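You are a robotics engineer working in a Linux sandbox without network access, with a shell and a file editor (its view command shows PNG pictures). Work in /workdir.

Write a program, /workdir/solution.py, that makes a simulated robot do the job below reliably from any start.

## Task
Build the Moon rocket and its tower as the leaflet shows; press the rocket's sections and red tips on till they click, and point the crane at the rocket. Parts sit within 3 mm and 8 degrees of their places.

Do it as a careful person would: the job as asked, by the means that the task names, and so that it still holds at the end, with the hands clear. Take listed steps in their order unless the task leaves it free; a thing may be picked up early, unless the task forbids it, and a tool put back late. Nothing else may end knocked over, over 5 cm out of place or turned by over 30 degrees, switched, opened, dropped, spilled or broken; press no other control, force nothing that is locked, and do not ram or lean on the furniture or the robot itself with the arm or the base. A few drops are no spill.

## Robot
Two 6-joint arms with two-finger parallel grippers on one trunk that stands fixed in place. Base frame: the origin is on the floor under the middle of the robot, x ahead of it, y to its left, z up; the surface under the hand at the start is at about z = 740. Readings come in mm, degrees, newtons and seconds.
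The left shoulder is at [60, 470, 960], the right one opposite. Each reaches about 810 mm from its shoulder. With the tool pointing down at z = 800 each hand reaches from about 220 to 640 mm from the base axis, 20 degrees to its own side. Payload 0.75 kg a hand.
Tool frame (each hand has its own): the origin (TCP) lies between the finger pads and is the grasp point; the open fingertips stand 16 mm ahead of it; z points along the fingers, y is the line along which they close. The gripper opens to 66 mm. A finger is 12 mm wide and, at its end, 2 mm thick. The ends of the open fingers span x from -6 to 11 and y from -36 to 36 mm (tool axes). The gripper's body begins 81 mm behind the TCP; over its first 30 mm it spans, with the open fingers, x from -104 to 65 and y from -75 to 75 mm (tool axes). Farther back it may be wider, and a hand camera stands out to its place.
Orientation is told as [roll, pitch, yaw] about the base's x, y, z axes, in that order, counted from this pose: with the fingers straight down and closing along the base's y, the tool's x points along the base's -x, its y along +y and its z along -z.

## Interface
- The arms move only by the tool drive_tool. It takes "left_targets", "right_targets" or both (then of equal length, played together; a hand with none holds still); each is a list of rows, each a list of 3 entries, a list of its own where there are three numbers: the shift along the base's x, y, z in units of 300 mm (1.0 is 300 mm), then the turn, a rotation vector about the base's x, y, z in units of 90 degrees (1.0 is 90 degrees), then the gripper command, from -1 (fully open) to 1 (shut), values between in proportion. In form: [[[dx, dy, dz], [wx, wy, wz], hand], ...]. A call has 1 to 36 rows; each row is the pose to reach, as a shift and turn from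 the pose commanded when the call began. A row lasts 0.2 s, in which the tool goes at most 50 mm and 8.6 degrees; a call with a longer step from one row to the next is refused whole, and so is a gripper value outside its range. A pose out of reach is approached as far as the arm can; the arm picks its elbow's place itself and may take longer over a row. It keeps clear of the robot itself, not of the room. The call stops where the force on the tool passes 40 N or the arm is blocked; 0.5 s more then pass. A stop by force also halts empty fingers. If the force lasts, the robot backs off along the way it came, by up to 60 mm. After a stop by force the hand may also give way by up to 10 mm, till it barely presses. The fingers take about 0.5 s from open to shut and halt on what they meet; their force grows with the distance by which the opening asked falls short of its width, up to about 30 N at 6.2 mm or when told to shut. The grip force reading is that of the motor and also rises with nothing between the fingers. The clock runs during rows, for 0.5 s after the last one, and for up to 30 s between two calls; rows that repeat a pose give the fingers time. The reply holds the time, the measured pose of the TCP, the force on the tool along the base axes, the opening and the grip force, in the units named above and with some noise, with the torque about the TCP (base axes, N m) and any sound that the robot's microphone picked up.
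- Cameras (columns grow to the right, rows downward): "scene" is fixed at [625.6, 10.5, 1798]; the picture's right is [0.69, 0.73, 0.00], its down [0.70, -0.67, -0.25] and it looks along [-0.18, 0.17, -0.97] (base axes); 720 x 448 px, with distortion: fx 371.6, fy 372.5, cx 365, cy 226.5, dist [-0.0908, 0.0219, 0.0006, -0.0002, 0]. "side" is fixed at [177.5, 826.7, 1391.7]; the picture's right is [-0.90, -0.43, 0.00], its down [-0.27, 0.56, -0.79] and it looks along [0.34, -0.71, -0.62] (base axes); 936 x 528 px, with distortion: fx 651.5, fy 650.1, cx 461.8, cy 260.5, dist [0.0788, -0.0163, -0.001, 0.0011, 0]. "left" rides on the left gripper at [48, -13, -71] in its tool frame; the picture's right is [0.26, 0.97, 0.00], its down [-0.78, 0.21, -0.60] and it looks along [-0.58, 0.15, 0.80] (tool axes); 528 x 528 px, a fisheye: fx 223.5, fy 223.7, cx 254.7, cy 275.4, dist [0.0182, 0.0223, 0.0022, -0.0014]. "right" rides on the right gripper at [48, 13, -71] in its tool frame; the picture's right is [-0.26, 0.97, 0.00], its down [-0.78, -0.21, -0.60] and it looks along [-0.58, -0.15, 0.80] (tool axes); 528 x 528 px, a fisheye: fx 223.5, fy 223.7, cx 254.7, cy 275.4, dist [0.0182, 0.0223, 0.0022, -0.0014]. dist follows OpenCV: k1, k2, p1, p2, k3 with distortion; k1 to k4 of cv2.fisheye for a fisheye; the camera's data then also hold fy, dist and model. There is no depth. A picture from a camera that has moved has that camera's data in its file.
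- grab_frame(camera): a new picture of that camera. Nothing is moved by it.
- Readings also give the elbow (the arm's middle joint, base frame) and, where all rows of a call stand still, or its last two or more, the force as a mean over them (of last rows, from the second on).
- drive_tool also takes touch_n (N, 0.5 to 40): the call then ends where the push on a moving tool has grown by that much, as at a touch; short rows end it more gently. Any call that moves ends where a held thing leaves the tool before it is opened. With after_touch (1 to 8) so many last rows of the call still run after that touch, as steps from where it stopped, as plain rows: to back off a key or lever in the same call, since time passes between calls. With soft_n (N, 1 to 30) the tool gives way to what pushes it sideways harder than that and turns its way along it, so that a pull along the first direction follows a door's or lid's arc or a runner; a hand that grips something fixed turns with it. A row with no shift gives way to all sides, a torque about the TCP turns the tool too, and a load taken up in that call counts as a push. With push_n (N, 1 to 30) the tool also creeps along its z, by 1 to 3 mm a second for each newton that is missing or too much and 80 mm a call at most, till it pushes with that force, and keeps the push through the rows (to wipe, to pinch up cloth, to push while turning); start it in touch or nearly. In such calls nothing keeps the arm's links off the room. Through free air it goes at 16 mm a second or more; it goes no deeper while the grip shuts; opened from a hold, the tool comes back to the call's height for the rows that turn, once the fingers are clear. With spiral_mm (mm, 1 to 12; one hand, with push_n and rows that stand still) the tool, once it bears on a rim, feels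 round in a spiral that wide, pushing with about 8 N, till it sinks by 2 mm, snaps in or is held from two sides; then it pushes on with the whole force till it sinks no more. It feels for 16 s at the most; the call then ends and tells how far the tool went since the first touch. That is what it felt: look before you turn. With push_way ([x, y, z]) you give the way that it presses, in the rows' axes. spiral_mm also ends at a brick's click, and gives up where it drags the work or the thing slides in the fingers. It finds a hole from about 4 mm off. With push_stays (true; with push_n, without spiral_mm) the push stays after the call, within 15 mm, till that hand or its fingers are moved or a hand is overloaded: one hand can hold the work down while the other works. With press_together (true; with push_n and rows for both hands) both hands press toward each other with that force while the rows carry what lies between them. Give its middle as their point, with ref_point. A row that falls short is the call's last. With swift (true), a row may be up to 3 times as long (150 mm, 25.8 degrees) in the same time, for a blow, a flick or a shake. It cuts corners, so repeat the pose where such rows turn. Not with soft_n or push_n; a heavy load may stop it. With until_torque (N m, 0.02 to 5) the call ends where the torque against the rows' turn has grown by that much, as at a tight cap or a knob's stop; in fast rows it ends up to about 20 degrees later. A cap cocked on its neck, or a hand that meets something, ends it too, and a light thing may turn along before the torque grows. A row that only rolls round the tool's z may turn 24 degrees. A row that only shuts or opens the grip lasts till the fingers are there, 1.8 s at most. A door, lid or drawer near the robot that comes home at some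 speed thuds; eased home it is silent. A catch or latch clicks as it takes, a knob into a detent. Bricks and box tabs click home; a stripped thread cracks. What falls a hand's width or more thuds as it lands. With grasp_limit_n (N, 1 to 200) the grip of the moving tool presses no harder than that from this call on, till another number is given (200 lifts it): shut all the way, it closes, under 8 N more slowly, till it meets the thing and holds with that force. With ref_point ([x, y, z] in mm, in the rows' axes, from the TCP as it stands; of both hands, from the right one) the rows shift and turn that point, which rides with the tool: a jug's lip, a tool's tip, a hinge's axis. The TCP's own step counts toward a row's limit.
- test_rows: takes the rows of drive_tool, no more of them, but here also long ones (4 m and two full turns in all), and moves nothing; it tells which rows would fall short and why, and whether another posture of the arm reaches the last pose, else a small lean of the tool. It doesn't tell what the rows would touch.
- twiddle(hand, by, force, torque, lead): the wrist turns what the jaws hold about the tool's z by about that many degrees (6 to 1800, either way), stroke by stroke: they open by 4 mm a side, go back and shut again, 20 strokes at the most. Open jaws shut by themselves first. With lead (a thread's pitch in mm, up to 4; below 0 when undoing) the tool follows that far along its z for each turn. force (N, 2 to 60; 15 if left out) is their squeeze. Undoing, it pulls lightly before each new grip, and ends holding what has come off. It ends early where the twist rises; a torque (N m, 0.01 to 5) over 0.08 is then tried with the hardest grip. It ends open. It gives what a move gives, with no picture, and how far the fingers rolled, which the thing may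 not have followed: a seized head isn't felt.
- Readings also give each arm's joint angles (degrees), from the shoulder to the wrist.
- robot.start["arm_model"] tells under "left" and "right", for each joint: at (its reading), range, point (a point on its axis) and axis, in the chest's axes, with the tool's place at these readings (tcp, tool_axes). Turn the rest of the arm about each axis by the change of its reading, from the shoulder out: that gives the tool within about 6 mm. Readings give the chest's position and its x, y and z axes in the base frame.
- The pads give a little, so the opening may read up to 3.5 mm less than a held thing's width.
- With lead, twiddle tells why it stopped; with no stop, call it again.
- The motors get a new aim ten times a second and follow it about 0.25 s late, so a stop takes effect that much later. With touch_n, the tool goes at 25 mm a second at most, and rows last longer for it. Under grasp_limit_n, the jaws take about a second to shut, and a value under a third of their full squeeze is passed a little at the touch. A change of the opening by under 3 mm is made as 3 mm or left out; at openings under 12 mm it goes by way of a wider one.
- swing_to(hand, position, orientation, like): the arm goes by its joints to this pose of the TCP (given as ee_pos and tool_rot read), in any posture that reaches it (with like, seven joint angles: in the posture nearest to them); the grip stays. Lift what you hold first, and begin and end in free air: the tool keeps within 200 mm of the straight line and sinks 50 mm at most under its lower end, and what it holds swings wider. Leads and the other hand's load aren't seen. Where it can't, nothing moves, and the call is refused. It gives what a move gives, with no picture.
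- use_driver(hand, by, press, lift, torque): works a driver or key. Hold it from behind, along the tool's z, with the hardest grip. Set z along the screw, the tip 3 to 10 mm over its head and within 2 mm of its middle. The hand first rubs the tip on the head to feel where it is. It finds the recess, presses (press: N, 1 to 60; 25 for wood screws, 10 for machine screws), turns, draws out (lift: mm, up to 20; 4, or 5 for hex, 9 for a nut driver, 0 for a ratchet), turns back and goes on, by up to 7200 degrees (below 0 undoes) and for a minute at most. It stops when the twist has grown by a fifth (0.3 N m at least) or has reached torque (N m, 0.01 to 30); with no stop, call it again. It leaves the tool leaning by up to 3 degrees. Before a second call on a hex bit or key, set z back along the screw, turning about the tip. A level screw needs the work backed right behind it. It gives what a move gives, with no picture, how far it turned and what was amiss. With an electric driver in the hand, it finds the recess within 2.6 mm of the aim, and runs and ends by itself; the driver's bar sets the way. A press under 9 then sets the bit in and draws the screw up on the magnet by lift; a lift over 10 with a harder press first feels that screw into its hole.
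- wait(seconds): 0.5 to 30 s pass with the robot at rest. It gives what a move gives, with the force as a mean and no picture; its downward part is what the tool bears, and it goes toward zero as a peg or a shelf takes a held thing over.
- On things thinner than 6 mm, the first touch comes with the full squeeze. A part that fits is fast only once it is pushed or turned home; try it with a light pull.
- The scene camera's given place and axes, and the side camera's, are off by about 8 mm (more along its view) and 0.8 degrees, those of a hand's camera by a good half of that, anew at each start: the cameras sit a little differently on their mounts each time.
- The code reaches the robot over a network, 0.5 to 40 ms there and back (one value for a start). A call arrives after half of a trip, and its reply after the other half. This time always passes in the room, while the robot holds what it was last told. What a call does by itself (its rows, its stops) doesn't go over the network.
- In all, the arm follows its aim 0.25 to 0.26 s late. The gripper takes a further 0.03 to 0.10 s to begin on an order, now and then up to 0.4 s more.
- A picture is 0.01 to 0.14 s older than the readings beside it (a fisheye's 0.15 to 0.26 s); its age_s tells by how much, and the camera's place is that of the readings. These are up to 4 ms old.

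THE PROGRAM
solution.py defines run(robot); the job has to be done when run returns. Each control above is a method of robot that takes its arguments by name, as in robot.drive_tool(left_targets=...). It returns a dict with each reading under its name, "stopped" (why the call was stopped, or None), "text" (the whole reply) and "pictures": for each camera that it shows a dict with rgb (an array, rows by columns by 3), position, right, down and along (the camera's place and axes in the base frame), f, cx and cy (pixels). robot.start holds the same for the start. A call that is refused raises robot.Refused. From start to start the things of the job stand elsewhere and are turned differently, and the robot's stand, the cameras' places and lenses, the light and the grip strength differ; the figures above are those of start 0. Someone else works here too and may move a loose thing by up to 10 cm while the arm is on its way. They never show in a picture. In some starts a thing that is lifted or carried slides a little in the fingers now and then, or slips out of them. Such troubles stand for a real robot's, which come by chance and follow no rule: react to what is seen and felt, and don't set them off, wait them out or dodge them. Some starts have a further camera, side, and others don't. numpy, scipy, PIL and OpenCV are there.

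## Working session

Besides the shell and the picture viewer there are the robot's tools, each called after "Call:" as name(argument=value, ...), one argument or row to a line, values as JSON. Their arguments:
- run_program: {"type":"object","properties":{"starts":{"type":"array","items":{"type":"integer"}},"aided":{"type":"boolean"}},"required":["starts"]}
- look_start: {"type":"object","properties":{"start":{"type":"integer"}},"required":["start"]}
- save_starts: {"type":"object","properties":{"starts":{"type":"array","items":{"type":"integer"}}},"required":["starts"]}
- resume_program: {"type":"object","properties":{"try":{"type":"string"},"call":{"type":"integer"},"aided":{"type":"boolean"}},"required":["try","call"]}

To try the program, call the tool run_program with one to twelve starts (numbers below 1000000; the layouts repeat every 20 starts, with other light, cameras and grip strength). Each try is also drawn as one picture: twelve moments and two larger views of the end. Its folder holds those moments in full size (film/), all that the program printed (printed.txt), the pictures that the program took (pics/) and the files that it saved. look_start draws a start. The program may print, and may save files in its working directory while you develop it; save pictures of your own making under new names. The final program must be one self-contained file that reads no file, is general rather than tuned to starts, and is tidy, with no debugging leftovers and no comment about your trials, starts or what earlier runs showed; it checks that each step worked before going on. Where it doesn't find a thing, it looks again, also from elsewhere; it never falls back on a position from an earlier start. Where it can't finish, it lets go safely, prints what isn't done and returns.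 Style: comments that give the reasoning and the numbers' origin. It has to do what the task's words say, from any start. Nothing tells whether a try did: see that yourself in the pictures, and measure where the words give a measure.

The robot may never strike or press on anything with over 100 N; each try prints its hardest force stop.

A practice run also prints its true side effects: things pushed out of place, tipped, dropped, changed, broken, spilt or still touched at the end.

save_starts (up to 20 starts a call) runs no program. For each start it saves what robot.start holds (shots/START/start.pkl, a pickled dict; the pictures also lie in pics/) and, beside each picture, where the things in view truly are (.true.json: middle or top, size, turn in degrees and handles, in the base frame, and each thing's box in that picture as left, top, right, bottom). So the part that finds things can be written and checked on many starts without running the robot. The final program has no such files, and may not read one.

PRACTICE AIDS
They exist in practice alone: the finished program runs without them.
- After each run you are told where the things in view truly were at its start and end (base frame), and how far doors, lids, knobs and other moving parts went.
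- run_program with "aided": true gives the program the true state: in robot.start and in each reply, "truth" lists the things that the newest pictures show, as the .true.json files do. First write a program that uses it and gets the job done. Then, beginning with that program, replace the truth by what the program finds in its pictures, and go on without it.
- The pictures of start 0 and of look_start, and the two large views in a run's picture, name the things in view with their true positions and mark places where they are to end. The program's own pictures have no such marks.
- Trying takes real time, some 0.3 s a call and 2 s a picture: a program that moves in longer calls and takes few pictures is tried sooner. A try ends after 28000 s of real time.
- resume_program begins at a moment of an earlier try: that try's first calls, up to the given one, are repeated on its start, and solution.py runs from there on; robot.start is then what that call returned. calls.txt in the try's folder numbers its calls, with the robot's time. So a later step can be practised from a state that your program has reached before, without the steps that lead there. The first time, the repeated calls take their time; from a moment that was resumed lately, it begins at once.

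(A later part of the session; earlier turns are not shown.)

View /workdir/v/leaf0.png

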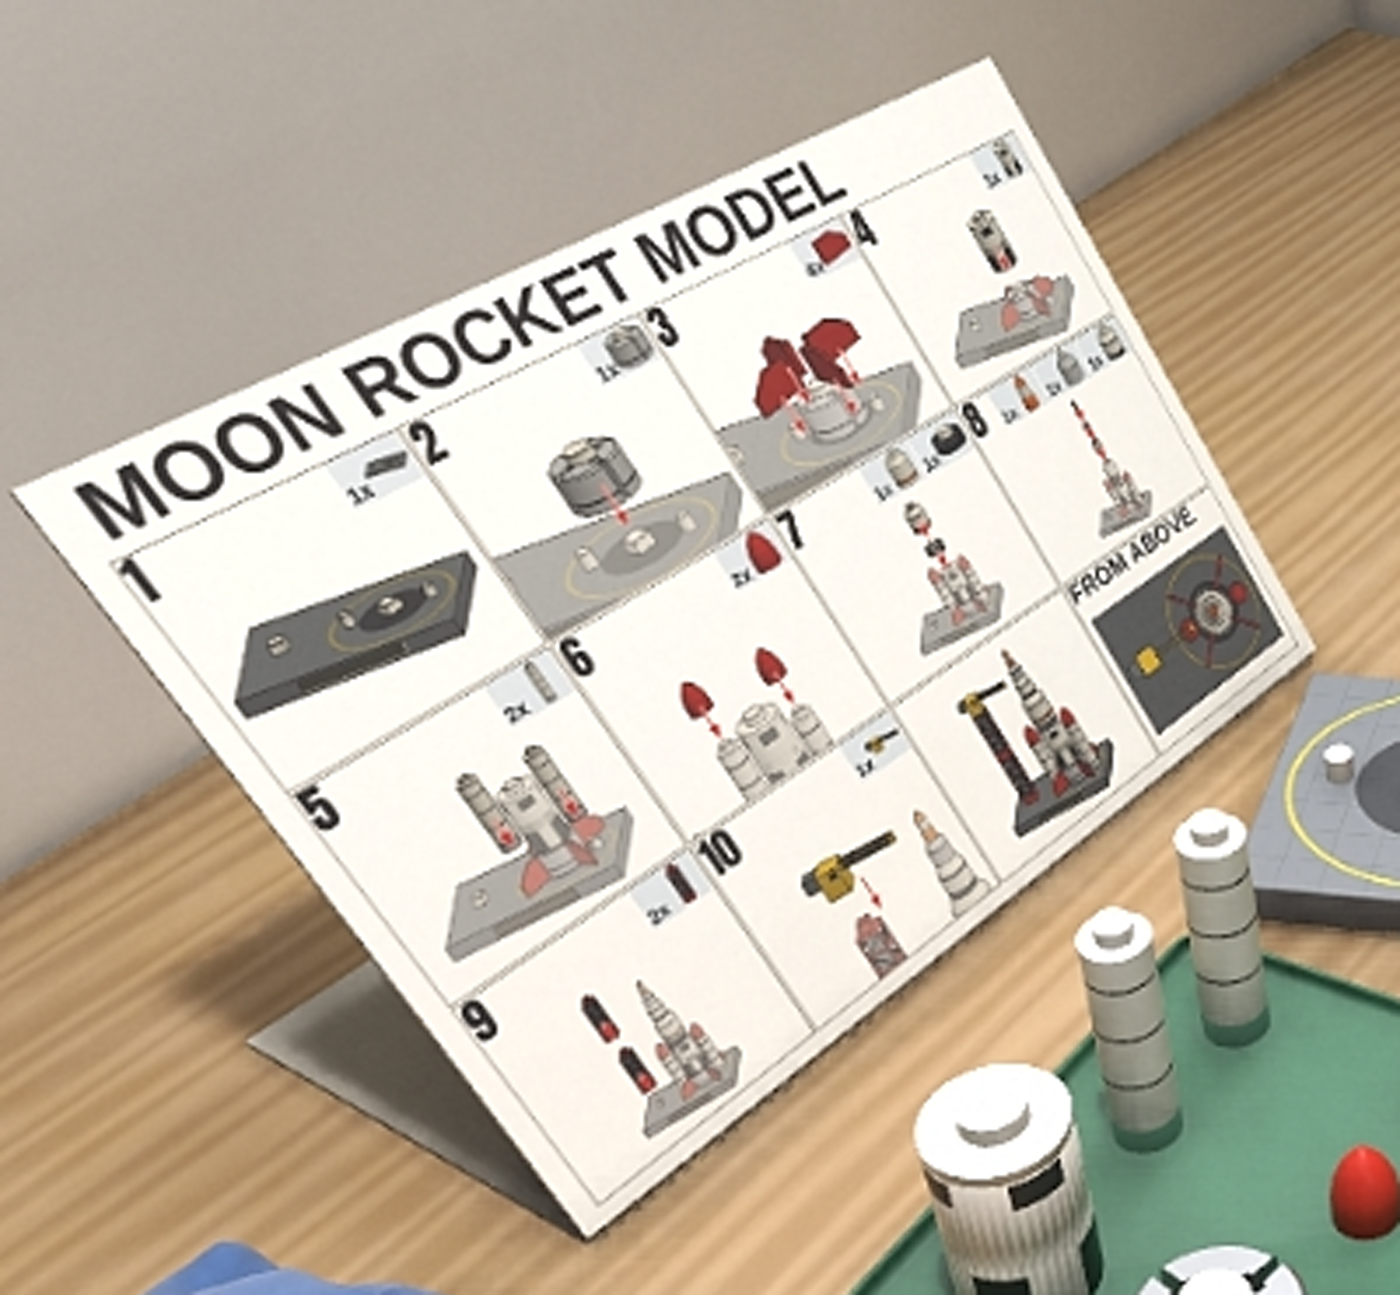

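View /workdir/v/scene0.png

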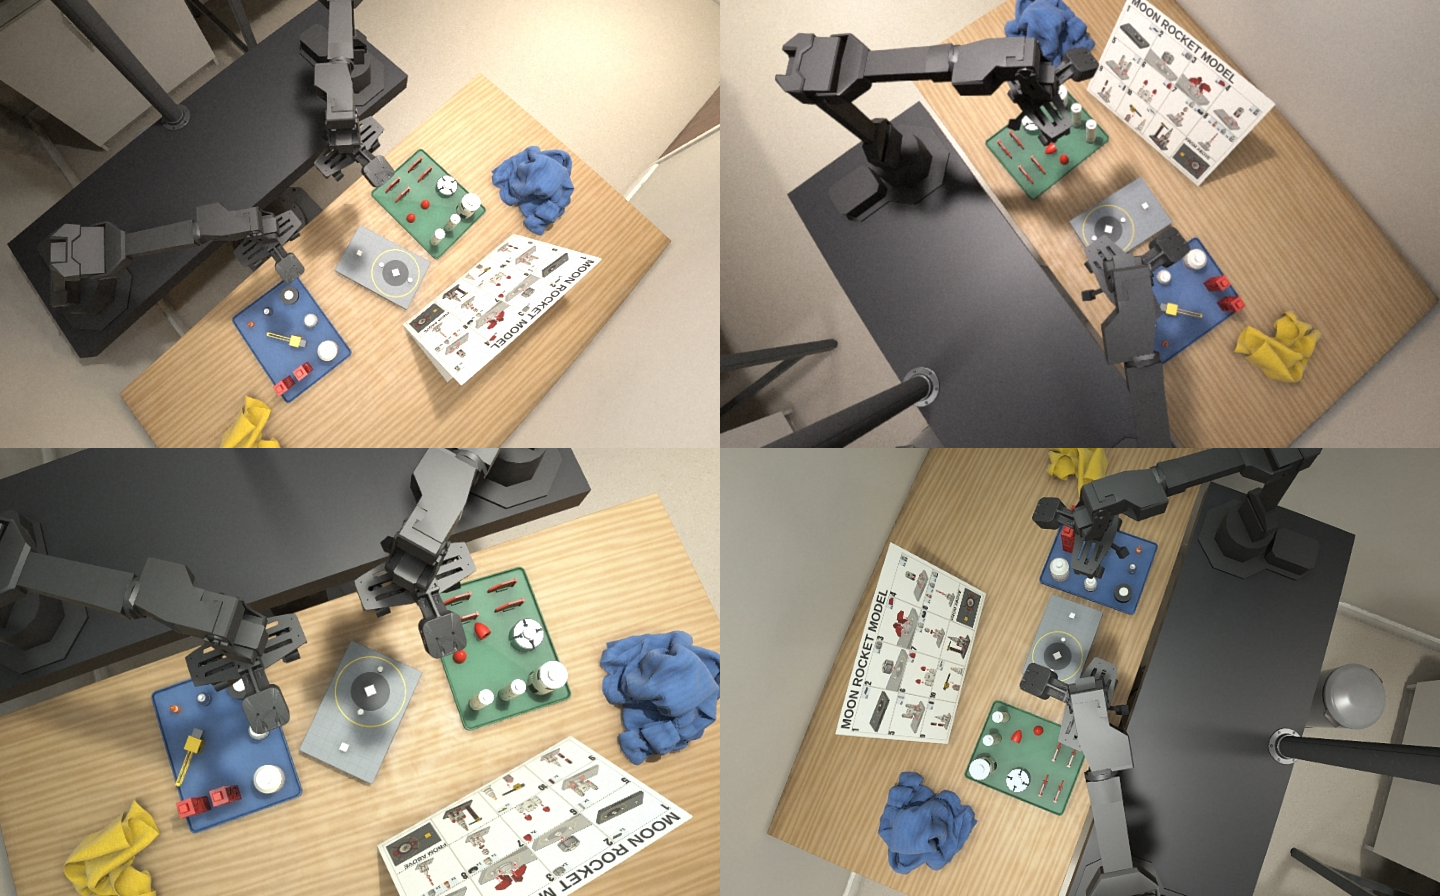

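View /workdir/v/scene4.png

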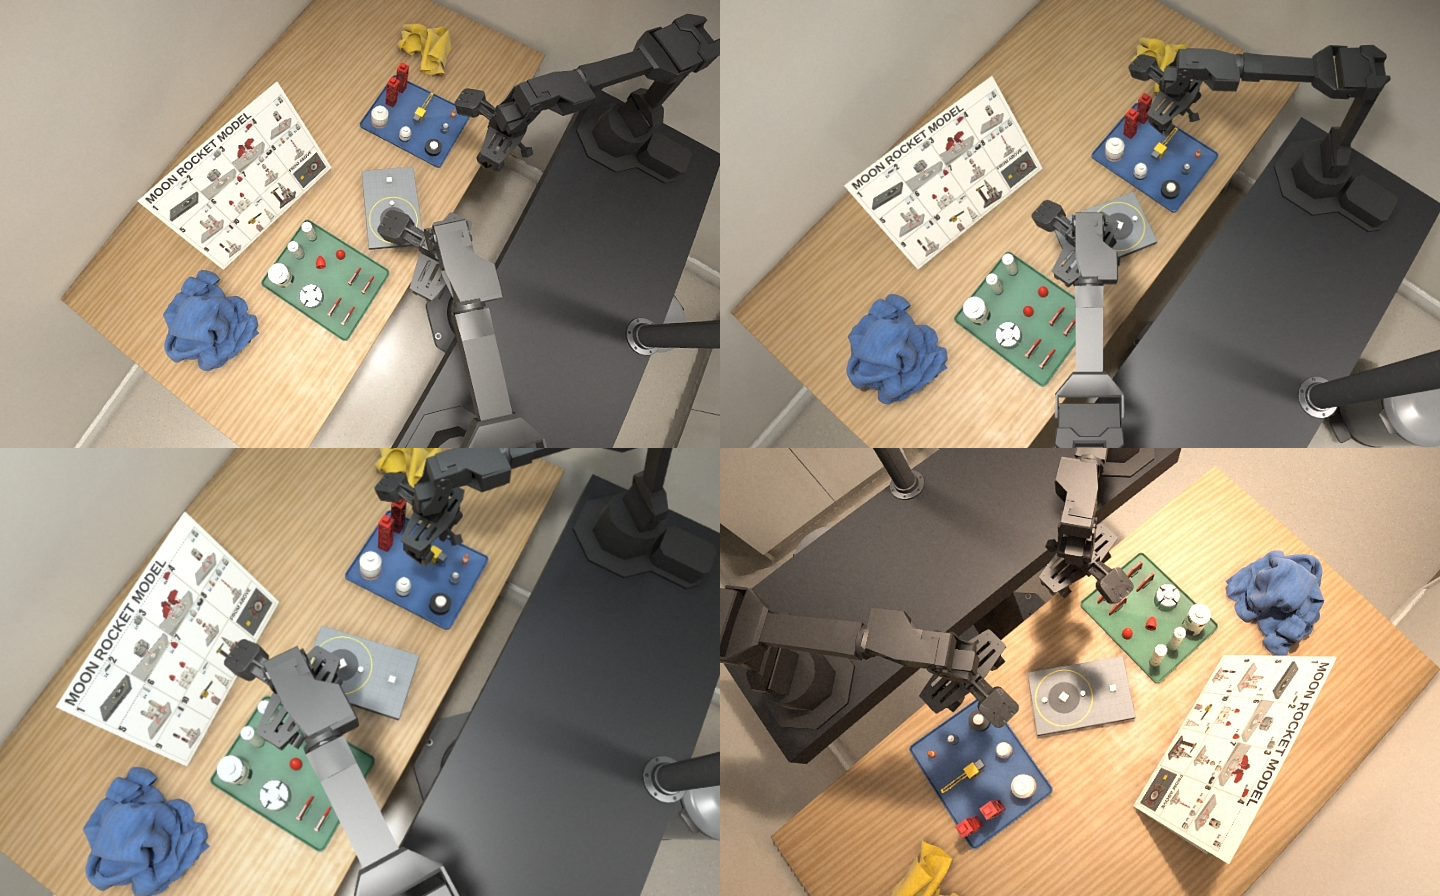

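View /workdir/v/scene8.png

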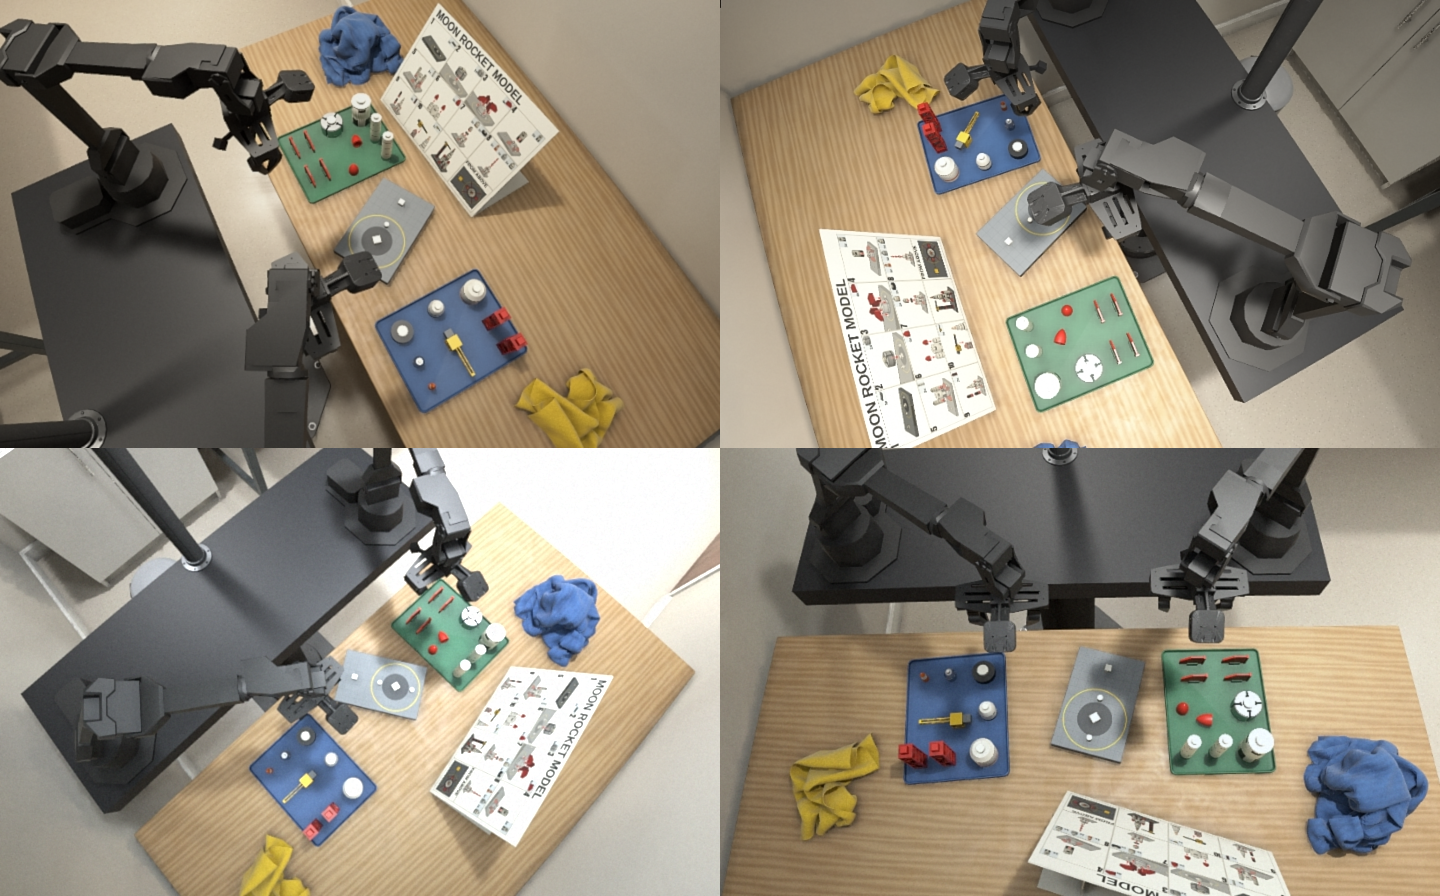

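View /workdir/v/scene12.png

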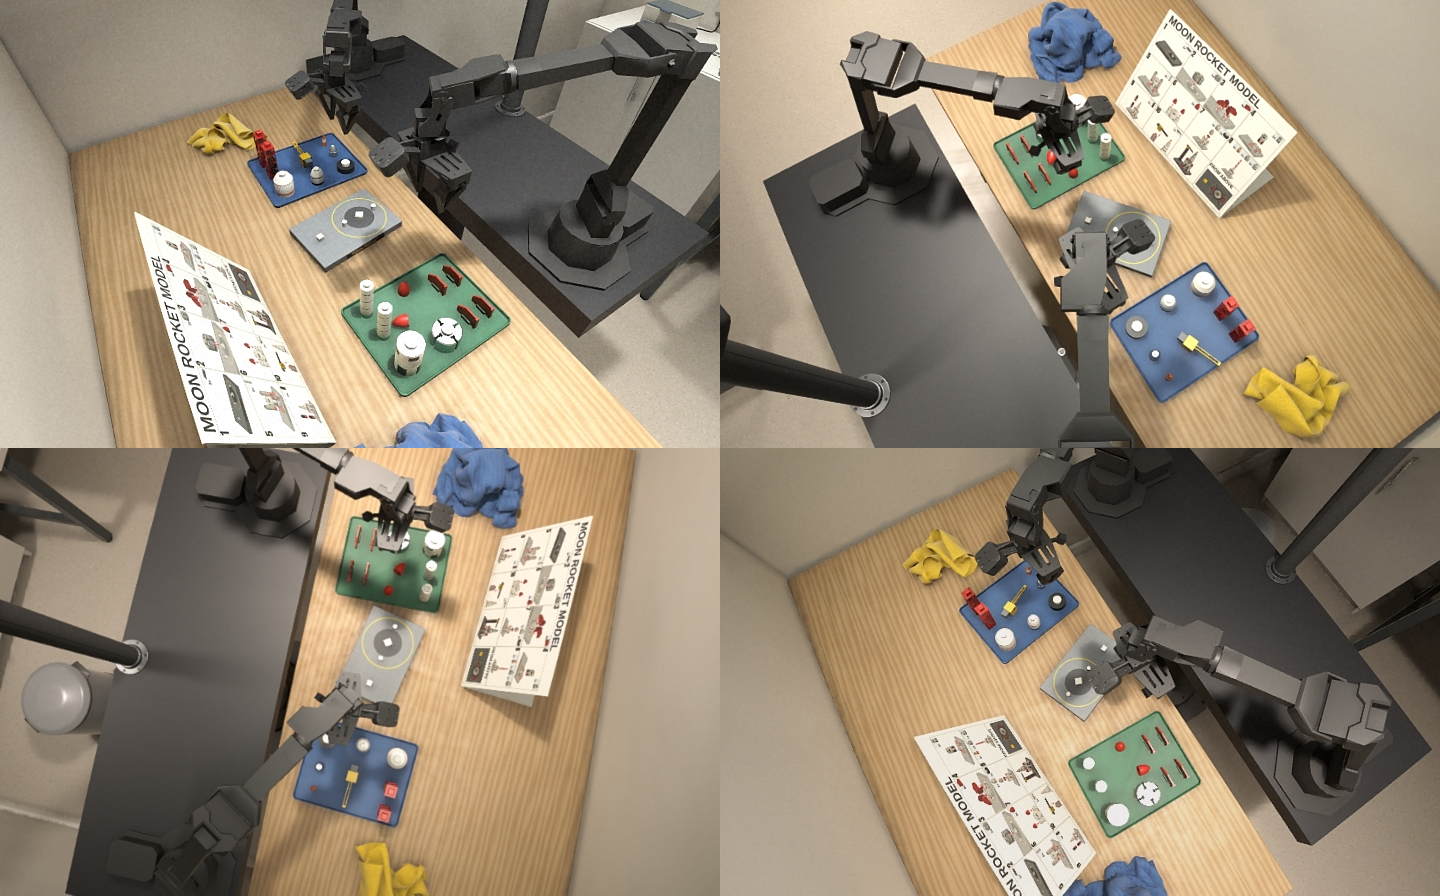

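View /workdir/v/scene16.png

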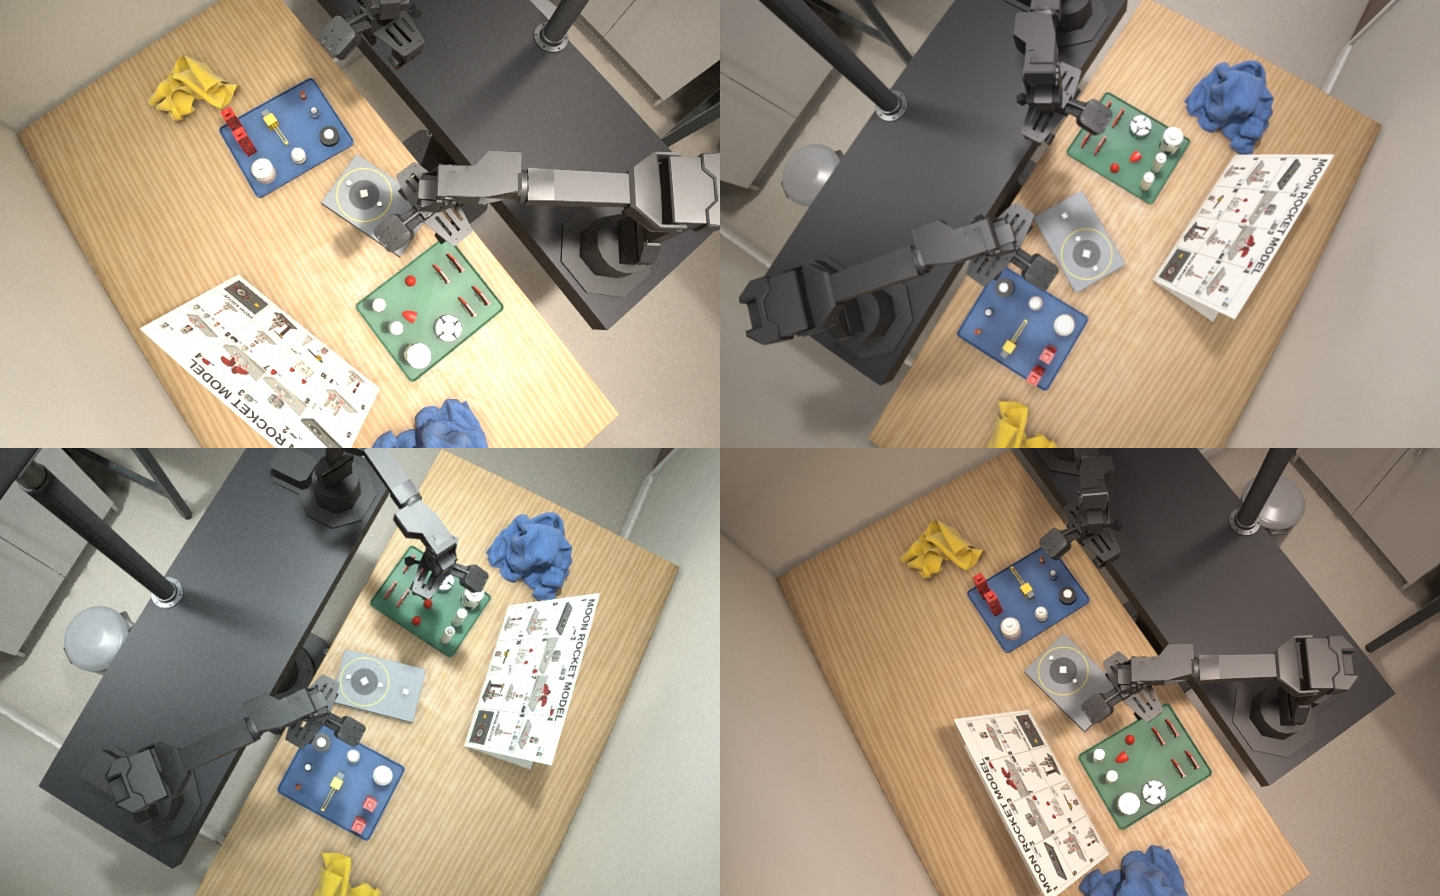

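```bash
cd /workdir; cat > truth.py <<'E'
import json,glob
def things(i):
    T={}
    for f in glob.glob(f'/workdir/shots/{i}/pics/*.true.json'):
        for t in json.load(open(f))['things']:
            T[(t['name'],tuple(t['centre']))]=t
    return [T[k] for k in sorted(T)]
E
python3 -c "
from truth import *
for i in range(20):
    print(i,'; '.join('%s %d,%d,%d y%d%s'%(t['name'].replace('strap-on ','').replace('red tail ','').replace(' section','').replace('black interstage ','').replace('launch ','').replace('silver ','').replace('yellow ',''),*t['centre'],t['yaw'],' T%d'%t['tilt'] if t['tilt'] else '') for t in things(i)))
print({(t['name'],tuple(t['size']),tuple(k for k in t)[6:]) for i in range(20) for t in things(i)})
"
```

```text
0 ring 415,-95,756 y-96; first stage 582,445,788 y-90; pad 536,150,758 y18; fin 382,339,761 y-90; fin 382,434,761 y-90; fin 424,339,761 y-90; fin 424,434,761 y-90; second stage 598,-114,776 y-96; capsule 408,-168,761 y-96; booster 585,310,797 y-90; booster 585,370,797 y-90; tail 496,452,765 y78; third stage 508,-96,767 y-96; tower 587,-251,800 y-96; tower 593,-191,800 y-96; crane 500,-176,759 y-147
1 ring 318,-149,756 y-94; first stage 484,403,788 y-87; pad 413,32,758 y175; fin 284,382,761 y-87; fin 289,287,761 y-87; fin 326,384,761 y-87; fin 331,289,761 y-87; second stage 502,-162,776 y-94; capsule 313,-223,761 y-94; booster 490,328,797 y-87; booster 493,268,797 y-87; tail 392,398,765 y-87; third stage 410,-148,767 y-94; tower 495,-299,800 y-94; tower 499,-239,800 y-94; crane 390,-240,759 y-50
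2 ring 298,-153,756 y-90; first stage 482,391,788 y-93; pad 420,47,758 y136; fin 277,294,761 y-93; fin 282,389,761 y-93; fin 319,292,761 y-93; fin 323,387,761 y-93; second stage 482,-153,776 y-90; capsule 298,-227,761 y-90; booster 479,256,797 y-93; booster 481,316,797 y-93; tail 390,395,765 y-93; third stage 390,-145,767 y-90; tower 485,-290,800 y-90; tower 485,-230,800 y-90; crane 395,-282,759 y-38
3 ring 298,-253,756 y-90; first stage 481,306,788 y-91; pad 405,-68,758 y90; fin 279,205,761 y-91; fin 281,300,761 y-91; fin 321,204,761 y-91; fin 323,299,761 y-91; second stage 482,-253,776 y-90; capsule 298,-327,761 y-90; booster 481,171,797 y-91; booster 483,231,797 y-91; tail 389,308,765 y-91; third stage 390,-245,767 y-90; tower 485,-390,800 y-90; tower 485,-330,800 y-90; crane 395,-389,759 y-80
4 ring 488,-206,756 y-88; first stage 632,345,788 y-90; pad 494,20,758 y128; fin 432,239,761 y-90; fin 432,334,761 y-90; fin 474,239,761 y-90; fin 474,334,761 y-90; second stage 672,-201,776 y-88; capsule 490,-280,761 y-88; booster 635,210,797 y-90; booster 635,270,797 y-90; tail 540,345,765 y-90; third stage 579,-196,767 y-88; tower 677,-278,800 y-88; tower 678,-338,800 y-88; crane 577,-303,759 y-88
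5 ring 348,-253,756 y-90; first stage 527,304,788 y-88; pad 413,-48,758 y-120; fin 328,286,761 y-88; fin 331,191,761 y-88; fin 370,287,761 y-88; fin 373,193,761 y-88; second stage 532,-253,776 y-90; capsule 348,-327,761 y-90; booster 533,230,797 y-88; booster 535,170,797 y-88; tail 435,301,765 y-88; third stage 440,-245,767 y-90; tower 535,-390,800 y-90; tower 535,-330,800 y-90; crane 435,-353,759 y-90
6 ring 348,-153,756 y-90; first stage 532,395,788 y-90; pad 427,81,758 y11; fin 332,289,761 y-90; fin 332,384,761 y-90; fin 374,289,761 y-90; fin 374,384,761 y-90; second stage 532,-153,776 y-90; capsule 348,-227,761 y-90; booster 535,260,797 y-90; booster 535,320,797 y-90; tail 440,395,765 y-90; third stage 440,-145,767 y-90; tower 535,-290,800 y-90; tower 535,-230,800 y-90; crane 442,-259,759 y-5
7 ring 363,-240,756 y-96; first stage 532,295,788 y-90; pad 478,-27,758 y-122; fin 332,189,761 y-90; fin 332,284,761 y-90; fin 374,189,761 y-90; fin 374,284,761 y-90; second stage 546,-259,776 y-96; capsule 356,-314,761 y-96; booster 535,160,797 y-90; booster 535,220,797 y-90; tail 440,295,765 y-90; third stage 456,-242,767 y-96; tower 536,-396,800 y-96; tower 542,-336,800 y-96; crane 440,-348,759 y-96
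8 ring 448,-103,756 y-90; first stage 632,445,788 y-90; pad 533,130,758 y-150; fin 432,339,761 y-90; fin 432,434,761 y-90; fin 474,339,761 y-90; fin 474,434,761 y-90; second stage 632,-103,776 y-90; capsule 448,-177,761 y-90; booster 635,310,797 y-90; booster 635,370,797 y-90; tail 549,454,765 y-143; third stage 540,-95,767 y-90; tower 635,-240,800 y-90; tower 635,-180,800 y-90; crane 535,-202,759 y-90
9 ring 360,-151,756 y-96; first stage 520,399,788 y-94; pad 405,41,758 y-158; fin 313,307,761 y-94; fin 320,402,761 y-94; fin 355,304,761 y-94; fin 361,399,761 y-94; second stage 543,-170,776 y-96; capsule 352,-224,761 y-96; booster 513,264,797 y-94; booster 518,324,797 y-94; tail 428,405,765 y-94; third stage 452,-152,767 y-96; tower 532,-306,800 y-96; tower 538,-246,800 y-96; crane 457,-249,759 y-139
10 ring 371,-112,756 y-90; first stage 532,445,788 y-90; pad 409,134,758 y33; fin 332,339,761 y-90; fin 332,434,761 y-90; fin 374,339,761 y-90; fin 374,434,761 y-90; second stage 555,-112,776 y-90; capsule 370,-186,761 y-90; booster 535,310,797 y-90; booster 535,370,797 y-90; tail 451,456,765 y77; third stage 463,-104,767 y-90; tower 557,-249,800 y-90; tower 557,-189,800 y-90; crane 457,-211,759 y-90
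11 ring 348,-170,756 y-86; first stage 532,395,788 y-90; pad 423,83,758 y-16; fin 332,289,761 y-90; fin 332,384,761 y-90; fin 374,289,761 y-90; fin 374,384,761 y-90; second stage 532,-156,776 y-86; capsule 354,-244,761 y-86; booster 535,260,797 y-90; booster 535,320,797 y-90; tail 440,395,765 y-90; third stage 439,-155,767 y-86; tower 541,-233,800 y-86; tower 545,-292,800 y-86; crane 462,-242,759 y-87
12 ring 298,-103,756 y-90; first stage 479,461,788 y-87; pad 410,101,758 y-172; fin 280,441,761 y-87; fin 284,346,761 y-87; fin 322,443,761 y-87; fin 326,348,761 y-87; second stage 482,-103,776 y-90; capsule 298,-177,761 y-90; booster 486,386,797 y-87; booster 489,327,797 y-87; tail 388,457,765 y-87; third stage 390,-95,767 y-90; tower 485,-240,800 y-90; tower 485,-180,800 y-90; crane 385,-203,759 y-90
13 ring 363,-155,756 y-89; first stage 532,395,788 y-90; pad 447,63,758 y-52; fin 332,289,761 y-90; fin 332,384,761 y-90; fin 374,289,761 y-90; fin 374,384,761 y-90; second stage 547,-153,776 y-89; capsule 364,-229,761 y-89; booster 535,260,797 y-90; booster 535,320,797 y-90; tail 440,395,765 y-90; third stage 455,-146,767 y-89; tower 551,-290,800 y-89; tower 551,-230,800 y-89; crane 454,-273,759 y-69
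14 ring 312,-100,756 y-94; first stage 482,445,788 y-90; pad 406,132,758 y77; fin 282,339,761 y-90; fin 282,434,761 y-90; fin 324,339,761 y-90; fin 324,434,761 y-90; second stage 495,-114,776 y-94; capsule 307,-174,761 y-94; booster 485,310,797 y-90; booster 485,370,797 y-90; tail 390,445,765 y-90; third stage 404,-99,767 y-94; tower 489,-251,800 y-94; tower 493,-191,800 y-94; crane 392,-206,759 y-94
15 ring 362,-267,756 y-80; first stage 524,304,788 y-92; pad 395,-44,758 y22; fin 320,205,761 y-92; fin 324,300,761 y-92; fin 362,203,761 y-92; fin 366,298,761 y-92; second stage 544,-234,776 y-80; capsule 375,-339,761 y-80; booster 522,169,797 y-92; booster 524,229,797 y-92; tail 432,307,765 y-92; third stage 452,-242,767 y-80; tower 560,-309,800 y-80; tower 571,-368,800 y-80; crane 468,-324,759 y-154
16 ring 380,-145,756 y-95; first stage 532,395,788 y-90; pad 390,69,758 y-72; fin 332,289,761 y-90; fin 332,384,761 y-90; fin 374,289,761 y-90; fin 374,384,761 y-90; second stage 563,-162,776 y-95; capsule 373,-219,761 y-95; booster 535,260,797 y-90; booster 535,320,797 y-90; tail 440,395,765 y-90; third stage 472,-146,767 y-95; tower 553,-299,800 y-95; tower 559,-239,800 y-95; crane 476,-239,759 y88
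17 ring 298,-253,756 y-90; first stage 480,305,788 y-92; pad 403,-49,758 y-29; fin 277,205,761 y-92; fin 280,300,761 y-92; fin 319,204,761 y-92; fin 322,299,761 y-92; second stage 482,-253,776 y-90; capsule 298,-327,761 y-90; booster 479,170,797 y-92; booster 481,230,797 y-92; tail 388,308,765 y-92; third stage 390,-245,767 y-90; tower 485,-390,800 y-90; tower 485,-330,800 y-90; crane 391,-348,759 y88
18 ring 348,-153,756 y-90; first stage 526,392,788 y-97; pad 411,55,758 y-166; fin 315,309,761 y-97; fin 326,404,761 y-97; fin 357,304,761 y-97; fin 368,399,761 y-97; second stage 532,-153,776 y-90; capsule 348,-227,761 y-90; booster 514,257,797 y-97; booster 520,317,797 y-97; tail 435,402,765 y-97; third stage 440,-145,767 y-90; tower 535,-290,800 y-90; tower 535,-230,800 y-90; crane 435,-252,759 y-90
19 ring 307,-106,756 y-89; first stage 483,452,788 y-92; pad 425,113,758 y-78; fin 279,354,761 y-92; fin 283,449,761 y-92; fin 321,353,761 y-92; fin 325,448,761 y-92; second stage 491,-102,776 y-89; capsule 309,-180,761 y-89; booster 481,317,797 y-92; booster 483,377,797 y-92; tail 412,465,765 y-175; third stage 399,-96,767 y-89; tower 496,-178,800 y-89; tower 497,-238,800 y-89; crane 397,-203,759 y-89
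{('first stage', (49.0, 49.0, 89.0), ()), ('yellow crane', (109.0, 26.0, 30.0), ('box',)), ('silver capsule', (25.0, 25.0, 34.0), ('box',)), ('first stage', (49.0, 49.0, 89.0), ('box',)), ('black interstage ring', (49.0, 49.0, 25.0), ()), ('red tail fin', (54.0, 8.0, 33.0), ()), ('black interstage ring', (49.0, 49.0, 25.0), ('box',)), ('red tail fin', (54.0, 8.0, 33.0), ('box',)), ('launch pad', (230.0, 150.0, 36.0), ('box',)), ('second stage', (49.0, 49.0, 65.0), ()), ('tower section', (27.0, 27.0, 112.0), ()), ('strap-on booster', (26.0, 26.0, 106.0), ('box',)), ('third stage', (34.0, 34.0, 47.0), ()), ('second stage', (49.0, 49.0, 65.0), ('box',)), ('tower section', (27.0, 27.0, 112.0), ('box',)), ('tail section', (60.0, 60.0, 43.0), ('box',)), ('third stage', (34.0, 34.0, 47.0), ('box',)), ('yellow crane', (109.0, 26.0, 30.0), ()), ('silver capsule', (25.0, 25.0, 34.0), ())}
```

Call:
look_start(
  start=12,
)

```text
time: 0.0
left_ee_pos: [344.9, 305.0, 987.0]
left_tool_rot: [0.6, 0.9, -0.1]
left_wrist_force: [0.5, -0.2, -0.3]
left_ft_torque: [-0.01, -0.02, -0.03]
left_gripper_width: 66.1
left_grasp_force: 0.1
left_joint angles: [30.1, -3.1, 0.0, 107.8, 0.0, 76.5, 29.9]
left_elbow: [97.0, 448.2, 1263.1]
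right_ee_pos: [348.7, -36.0, 954.2]
right_tool_rot: [-1.1, 0.8, 0.4]
right_wrist_force: [-0.3, 0.0, 0.3]
right_ft_torque: [-0.01, 0.02, 0.01]
right_gripper_width: 66.1
right_grasp_force: 0.1
right_joint angles: [56.3, 36.5, 0.0, 55.7, 0.1, 89.2, 55.9]
right_elbow: [185.1, -282.0, 1166.0]
chest position: [-0.0, -0.1, 959.9]
chest axes: [[1.0, 0.0, 0.0], [0.0, 1.0, 0.0], [0.0, 0.0, 1.0]]
pictures: runs/002_start12/pics/000_scene.png, runs/002_start12/pics/000_right.png, runs/002_start12/pics/000_left.png, runs/002_start12/pics/000_side.png
```

```bash
cd /workdir; python3 -c "
import cv2, numpy as np
im=cv2.imread('shots/0/pics/000_side.png')
cv2.imwrite('v/a.png',cv2.resize(im[230:528,230:530],None,fx=4,fy=4,interpolation=cv2.INTER_CUBIC))
cv2.imwrite('v/b.png',cv2.resize(im[90:260,430:630],None,fx=5,fy=5,interpolation=cv2.INTER_CUBIC))
"
```

```text
(no output)
```

View /workdir/v/a.png

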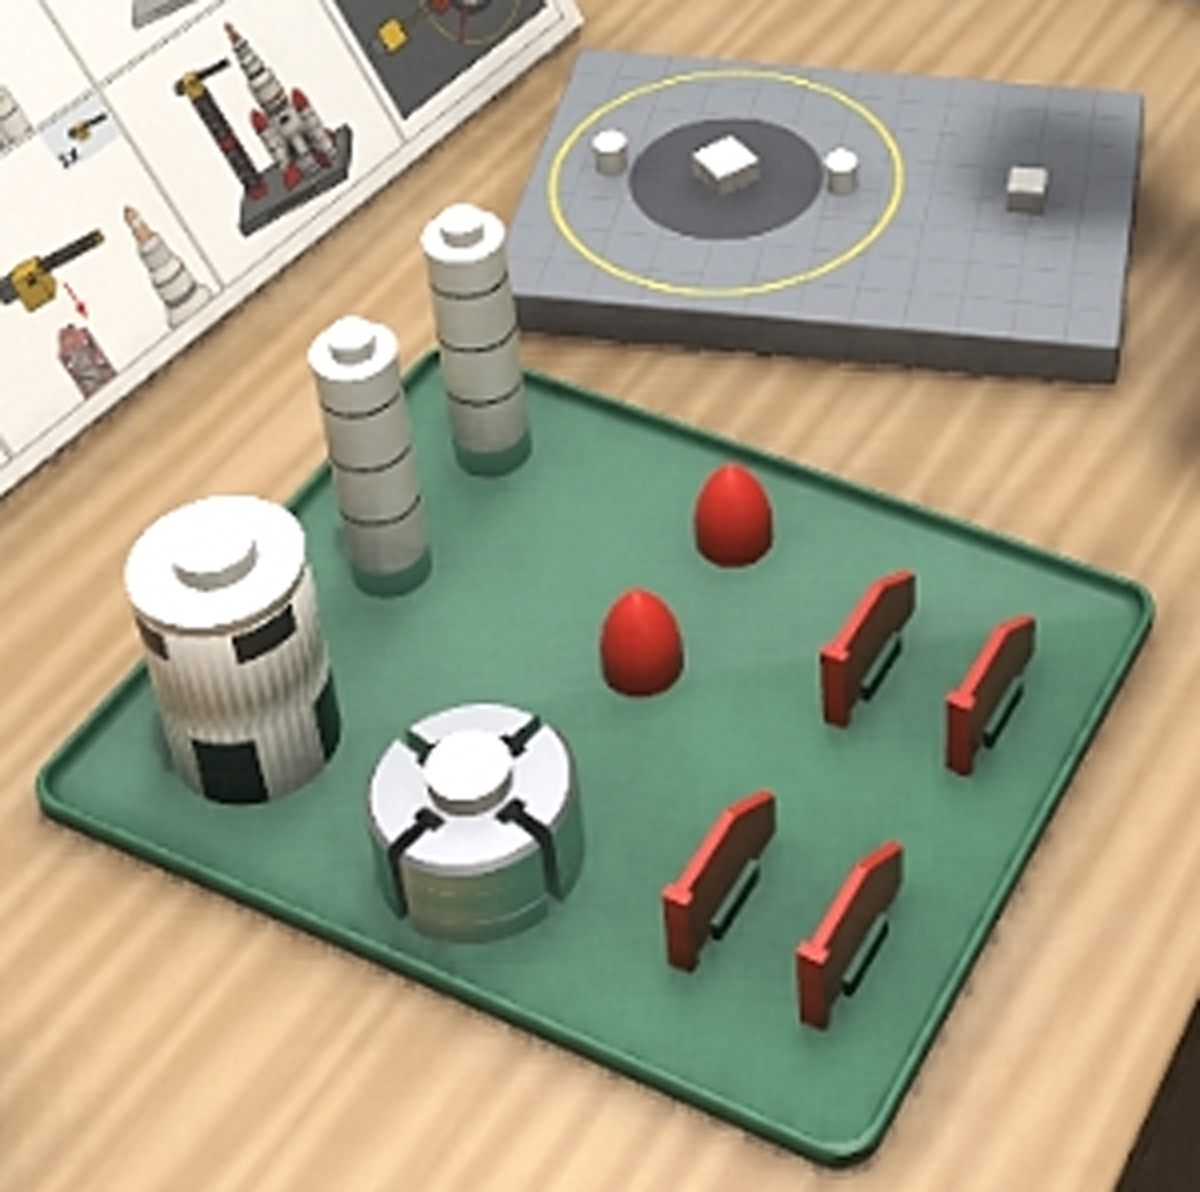

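```bash
cd /workdir; cat > exlib.py <<'E'
import numpy as np, pickle, time, cv2
from scipy.spatial.transform import Rotation as Ro
R0=np.diag([-1.,1,-1])
def rpy2R(r): return Ro.from_euler('xyz',r,degrees=True).as_matrix()@R0
def Rz(a): return Ro.from_euler('z',a,degrees=True).as_matrix()
def Ry(a): return Ro.from_euler('y',a,degrees=True).as_matrix()
def Rx(a): return Ro.from_euler('x',a,degrees=True).as_matrix()
class X:
    def __init__(s,robot):
        s.r=robot; s.last=robot.start; s.log=[]
        s.cmd={h:[np.array(s.last[h+'_ee_pos'],float),rpy2R(s.last[h+'_tool_rot']),-1.] for h in('left','right')}
    def pose(s,h): return np.array(s.last[h+'_ee_pos'],float),rpy2R(s.last[h+'_tool_rot'])
    def go(s,h,p=None,R=None,g=None,step=25,turn=6,hold=1,say=True,**kw):
        p0,Rc,g0=s.cmd[h]
        p=p0 if p is None else np.array(p,float); R=Rc if R is None else R; g=g0 if g is None else g
        d=p-p0; w=Ro.from_matrix(R@Rc.T).as_rotvec(degrees=True)
        n=int(max(1,np.ceil(np.linalg.norm(d)/step),np.ceil(np.linalg.norm(w)/turn)))
        assert n+hold<=36,n
        rows=[[list(d*min(1,i/n)/300),list(w*min(1,i/n)/90),g] for i in range(1,n+1+hold)]
        t=time.time()
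        s.last=s.r.drive_tool(**{h+'_targets':rows},**kw)
        s.cmd[h]=[p,R,g]
        if say: s.say(h,'%.1fs'%(time.time()-t))
        return s.last
    def say(s,h,x=''):
        L=s.last
        print(h,'t',L['time'],'cmd',s.cmd[h][0].round(1),Ro.from_matrix(s.cmd[h][1]@R0.T).as_euler('xyz',degrees=True).round(1),'at',L[h+'_ee_pos'],L[h+'_tool_rot'],'F',L[h+'_wrist_force'],'w',L[h+'_gripper_width'],L[h+'_grasp_force'],L['stopped'],list(L.get('pictures',{})),x)
    def pic(s,c,tag=''):
        t=time.time()
        r=s.r.grab_frame(camera=c)
        s.log.append((tag,c,dict(r),{k:v for k,v in s.last.items() if k!='pictures'},{h:list(v) for h,v in s.cmd.items()}))
        return r
    def save(s): pickle.dump(s.log,open('log.pkl','wb'))
E
cat exlib.py > solution.py; cat >> solution.py <<'E'
def run(robot):
    x=X(robot)
    print(dir(robot))
    r=x.go('left',[380,330,950],R0); print(r['text']); print(r.keys())
    t=time.time(); r=x.pic('left'); print(time.time()-t, r['text'], r.keys())
    x.go('left',[400,340,850],R0); x.pic('left')
    x.go('left',[470,420,860],R0); x.pic('left')
    x.go('left',[480,330,920],R0); x.pic('left')
    x.go('left',[540,150,920],R0); x.pic('left')
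    x.go('left',[540,150,830],R0); x.pic('left')
    x.go('left',[560,150,950],Ry(-85)@R0); x.pic('left')
    x.go('left',[680,150,950],Ry(-85)@R0); x.pic('left')
    x.go('left',[700,250,930],Ry(-85)@R0); x.pic('left')
    x.go('left',[700,120,900],Ry(-85)@R0); x.pic('left')
    x.go('left',[400,300,1000],R0); x.pic('left')
    x.go('right',[420,-170,930],R0); x.pic('right')
    x.go('right',[420,-170,840],R0); x.pic('right')
    x.go('right',[490,-170,920],R0); x.pic('right')
    x.go('right',[590,-200,900],R0); x.pic('right')
    x.save()
E
```

```text
(no output)
```

Call:
run_program(
  starts=[0],
  aided=true,
)

```text
start 0: the program ran to its end; ended at 31 s after 30 calls; force stops 0; side effects: none; picture: runs/003_start0/film.png
truly, at the start (base frame, mm): launch pad middle [536.0, 150.0, 758.0], turned 18.0 degrees; tail section middle [496.0, 452.0, 765.0], turned 78.0 degrees; red tail fin middle [382.0, 434.0, 761.0], turned -90.0 degrees; red tail fin middle [382.0, 339.0, 761.0], turned -90.0 degrees; red tail fin middle [424.0, 434.0, 761.0], turned -90.0 degrees; red tail fin middle [424.0, 339.0, 761.0], turned -90.0 degrees; strap-on booster middle [585.0, 370.0, 797.0], turned -90.0 degrees; tower section middle [593.0, -191.0, 800.0], turned -96.0 degrees; strap-on booster middle [585.0, 310.0, 797.0], turned -90.0 degrees; tower section middle [587.0, -251.0, 800.0], turned -96.0 degrees; yellow crane middle [500.0, -176.0, 759.0], turned -147.0 degrees; first stage middle [582.0, 445.0, 788.0], turned -90.0 degrees; black interstage ring middle [415.0, -95.0, 756.0], turned -96.0 degrees; second stage middle [598.0, -114.0, 776.0], turned -96.0 degrees; third stage middle [508.0, -96.0, 767.0], turned -96.0 degrees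; silver capsule middle [408.0, -168.0, 761.0], turned -96.0 degrees
truly, at the end (base frame, mm): launch pad middle [536.0, 150.0, 758.0], turned 18.0 degrees; tail section middle [496.0, 452.0, 765.0], turned 78.0 degrees; red tail fin middle [382.0, 434.0, 761.0], turned -90.0 degrees; red tail fin middle [382.0, 339.0, 761.0], turned -90.0 degrees; red tail fin middle [424.0, 434.0, 761.0], turned -90.0 degrees; red tail fin middle [424.0, 339.0, 761.0], turned -90.0 degrees; strap-on booster middle [585.0, 370.0, 797.0], turned -90.0 degrees; tower section middle [593.0, -191.0, 800.0], turned -96.0 degrees; strap-on booster middle [585.0, 310.0, 797.0], turned -90.0 degrees; tower section middle [587.0, -251.0, 800.0], turned -96.0 degrees; yellow crane middle [500.0, -176.0, 759.0], turned -147.0 degrees; first stage middle [582.0, 445.0, 788.0], turned -90.0 degrees; black interstage ring middle [415.0, -95.0, 756.0], turned -96.0 degrees; second stage middle [598.0, -114.0, 776.0], turned -96.0 degrees; third stage middle [508.0, -96.0, 767.0], turned -96.0 degrees; silver capsule middle [408.0, -168.0, 761.0], turned -96.0 degrees

chest position: [-0.1, -0.1, 960.0]
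chest axes: [[1.0, 0.0, 0.0], [0.0, 1.0, 0.0], [0.0, 0.0, 1.0]]
dict_keys(['stopped', 'text', 'time', 'left_ee_pos', 'left_tool_rot', 'left_wrist_force', 'left_ft_torque', 'left_gripper_width', 'left_grasp_force', 'left_joint angles', 'left_elbow', 'right_ee_pos', 'right_tool_rot', 'right_wrist_force', 'right_ft_torque', 'right_gripper_width', 'right_grasp_force', 'right_joint angles', 'right_elbow', "left joints allow a turn about the tool's z of", 'chest position', 'chest axes', 'truth', 'pictures'])
0.5096888542175293 taken dict_keys(['stopped', 'text', 'taken', 'truth', 'pictures'])
left t 3.7 cmd [400. 340. 850.] [0. 0. 0.] at [398.8, 338.3, 854.7] [-0.3, -0.6, -0.2] F [0.5, -1.3, 1.6] w 66.0 0.0 None [] 0.8s
left t 5.4 cmd [470. 420. 860.] [0. 0. 0.] at [464.1, 418.1, 859.8] [-0.3, 0.3, -0.1] F [-4.1, 0.0, -0.4] w 66.0 0.0 None [] 0.8s
left t 7.2 cmd [480. 330. 920.] [0. 0. 0.] at [476.5, 333.0, 918.8] [-0.2, 0.4, -0.2] F [-4.2, 3.0, -1.1] w 66.0 0.1 None [] 0.8s
left t 9.5 cmd [540. 150. 920.] [0. 0. 0.] at [537.2, 152.0, 916.2] [0.2, 0.5, -0.3] F [-8.5, 6.1, -2.5] w 66.0 0.0 None [] 1.1s
left t 11.0 cmd [540. 150. 830.] [0. 0. 0.] at [538.8, 150.2, 831.0] [-0.2, -0.2, -0.3] F [1.0, -0.2, 1.6] w 66.0 0.2 None [] 0.7s
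left t 14.8 cmd [560. 150. 950.] [  0. -85.   0.] at [562.5, 153.0, 950.3] [2.5, -85.0, -2.7] F [1.0, -1.2, 2.2] w 66.0 0.0 None [] 1.7s
left t 16.5 cmd [680. 150. 950.] [  0. -85.   0.] at [678.3, 150.5, 942.7] [5.4, -84.5, -6.2] F [-4.9, 4.7, 2.3] w 66.0 0.1 None [] 0.8s
left t 18.2 cmd [700. 250. 930.] [  0. -85.   0.] at [699.0, 250.7, 909.8] [8.1, -83.7, -8.7] F [5.7, -2.6, -3.5] w 66.0 0.2 None [] 0.8s
left t 20.2 cmd [700. 120. 900.] [  0. -85.   0.] at [696.2, 120.4, 890.4] [5.7, -84.4, -6.6] F [-6.4, 5.7, 1.9] w 66.0 0.0 None [] 0.9s
left t 23.9 cmd [ 400.  300. 1000.] [0. 0. 0.] at [401.0, 296.9, 996.9] [0.1, 0.1, -0.3] F [4.5, -2.5, 0.9] w 66.0 0.1 None [] 1.6s
right t 26.0 cmd [ 420. -170.  930.] [0. 0. 0.] at [419.3, -170.7, 926.3] [-0.3, 0.7, -0.4] F [4.5, 5.2, 0.2] w 66.0 0.2 None [] 1.0s
right t 27.6 cmd [ 420. -170.  840.] [0. 0. 0.] at [420.0, -169.0, 848.6] [0.8, -0.4, 0.0] F [1.3, 1.2, 1.8] w 66.0 0.0 None [] 0.7s
right t 29.3 cmd [ 490. -170.  920.] [0. 0. 0.] at [486.2, -171.9, 921.5] [0.3, 0.4, -0.1] F [-6.8, -3.9, -0.6] w 66.0 0.1 None [] 0.8s
right t 30.8 cmd [ 590. -200.  900.] [0. 0. 0.] at [581.3, -198.6, 901.3] [0.4, 0.6, -0.2] F [-4.0, -1.9, 0.0] w 66.0 0.1 None [] 0.8s
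```

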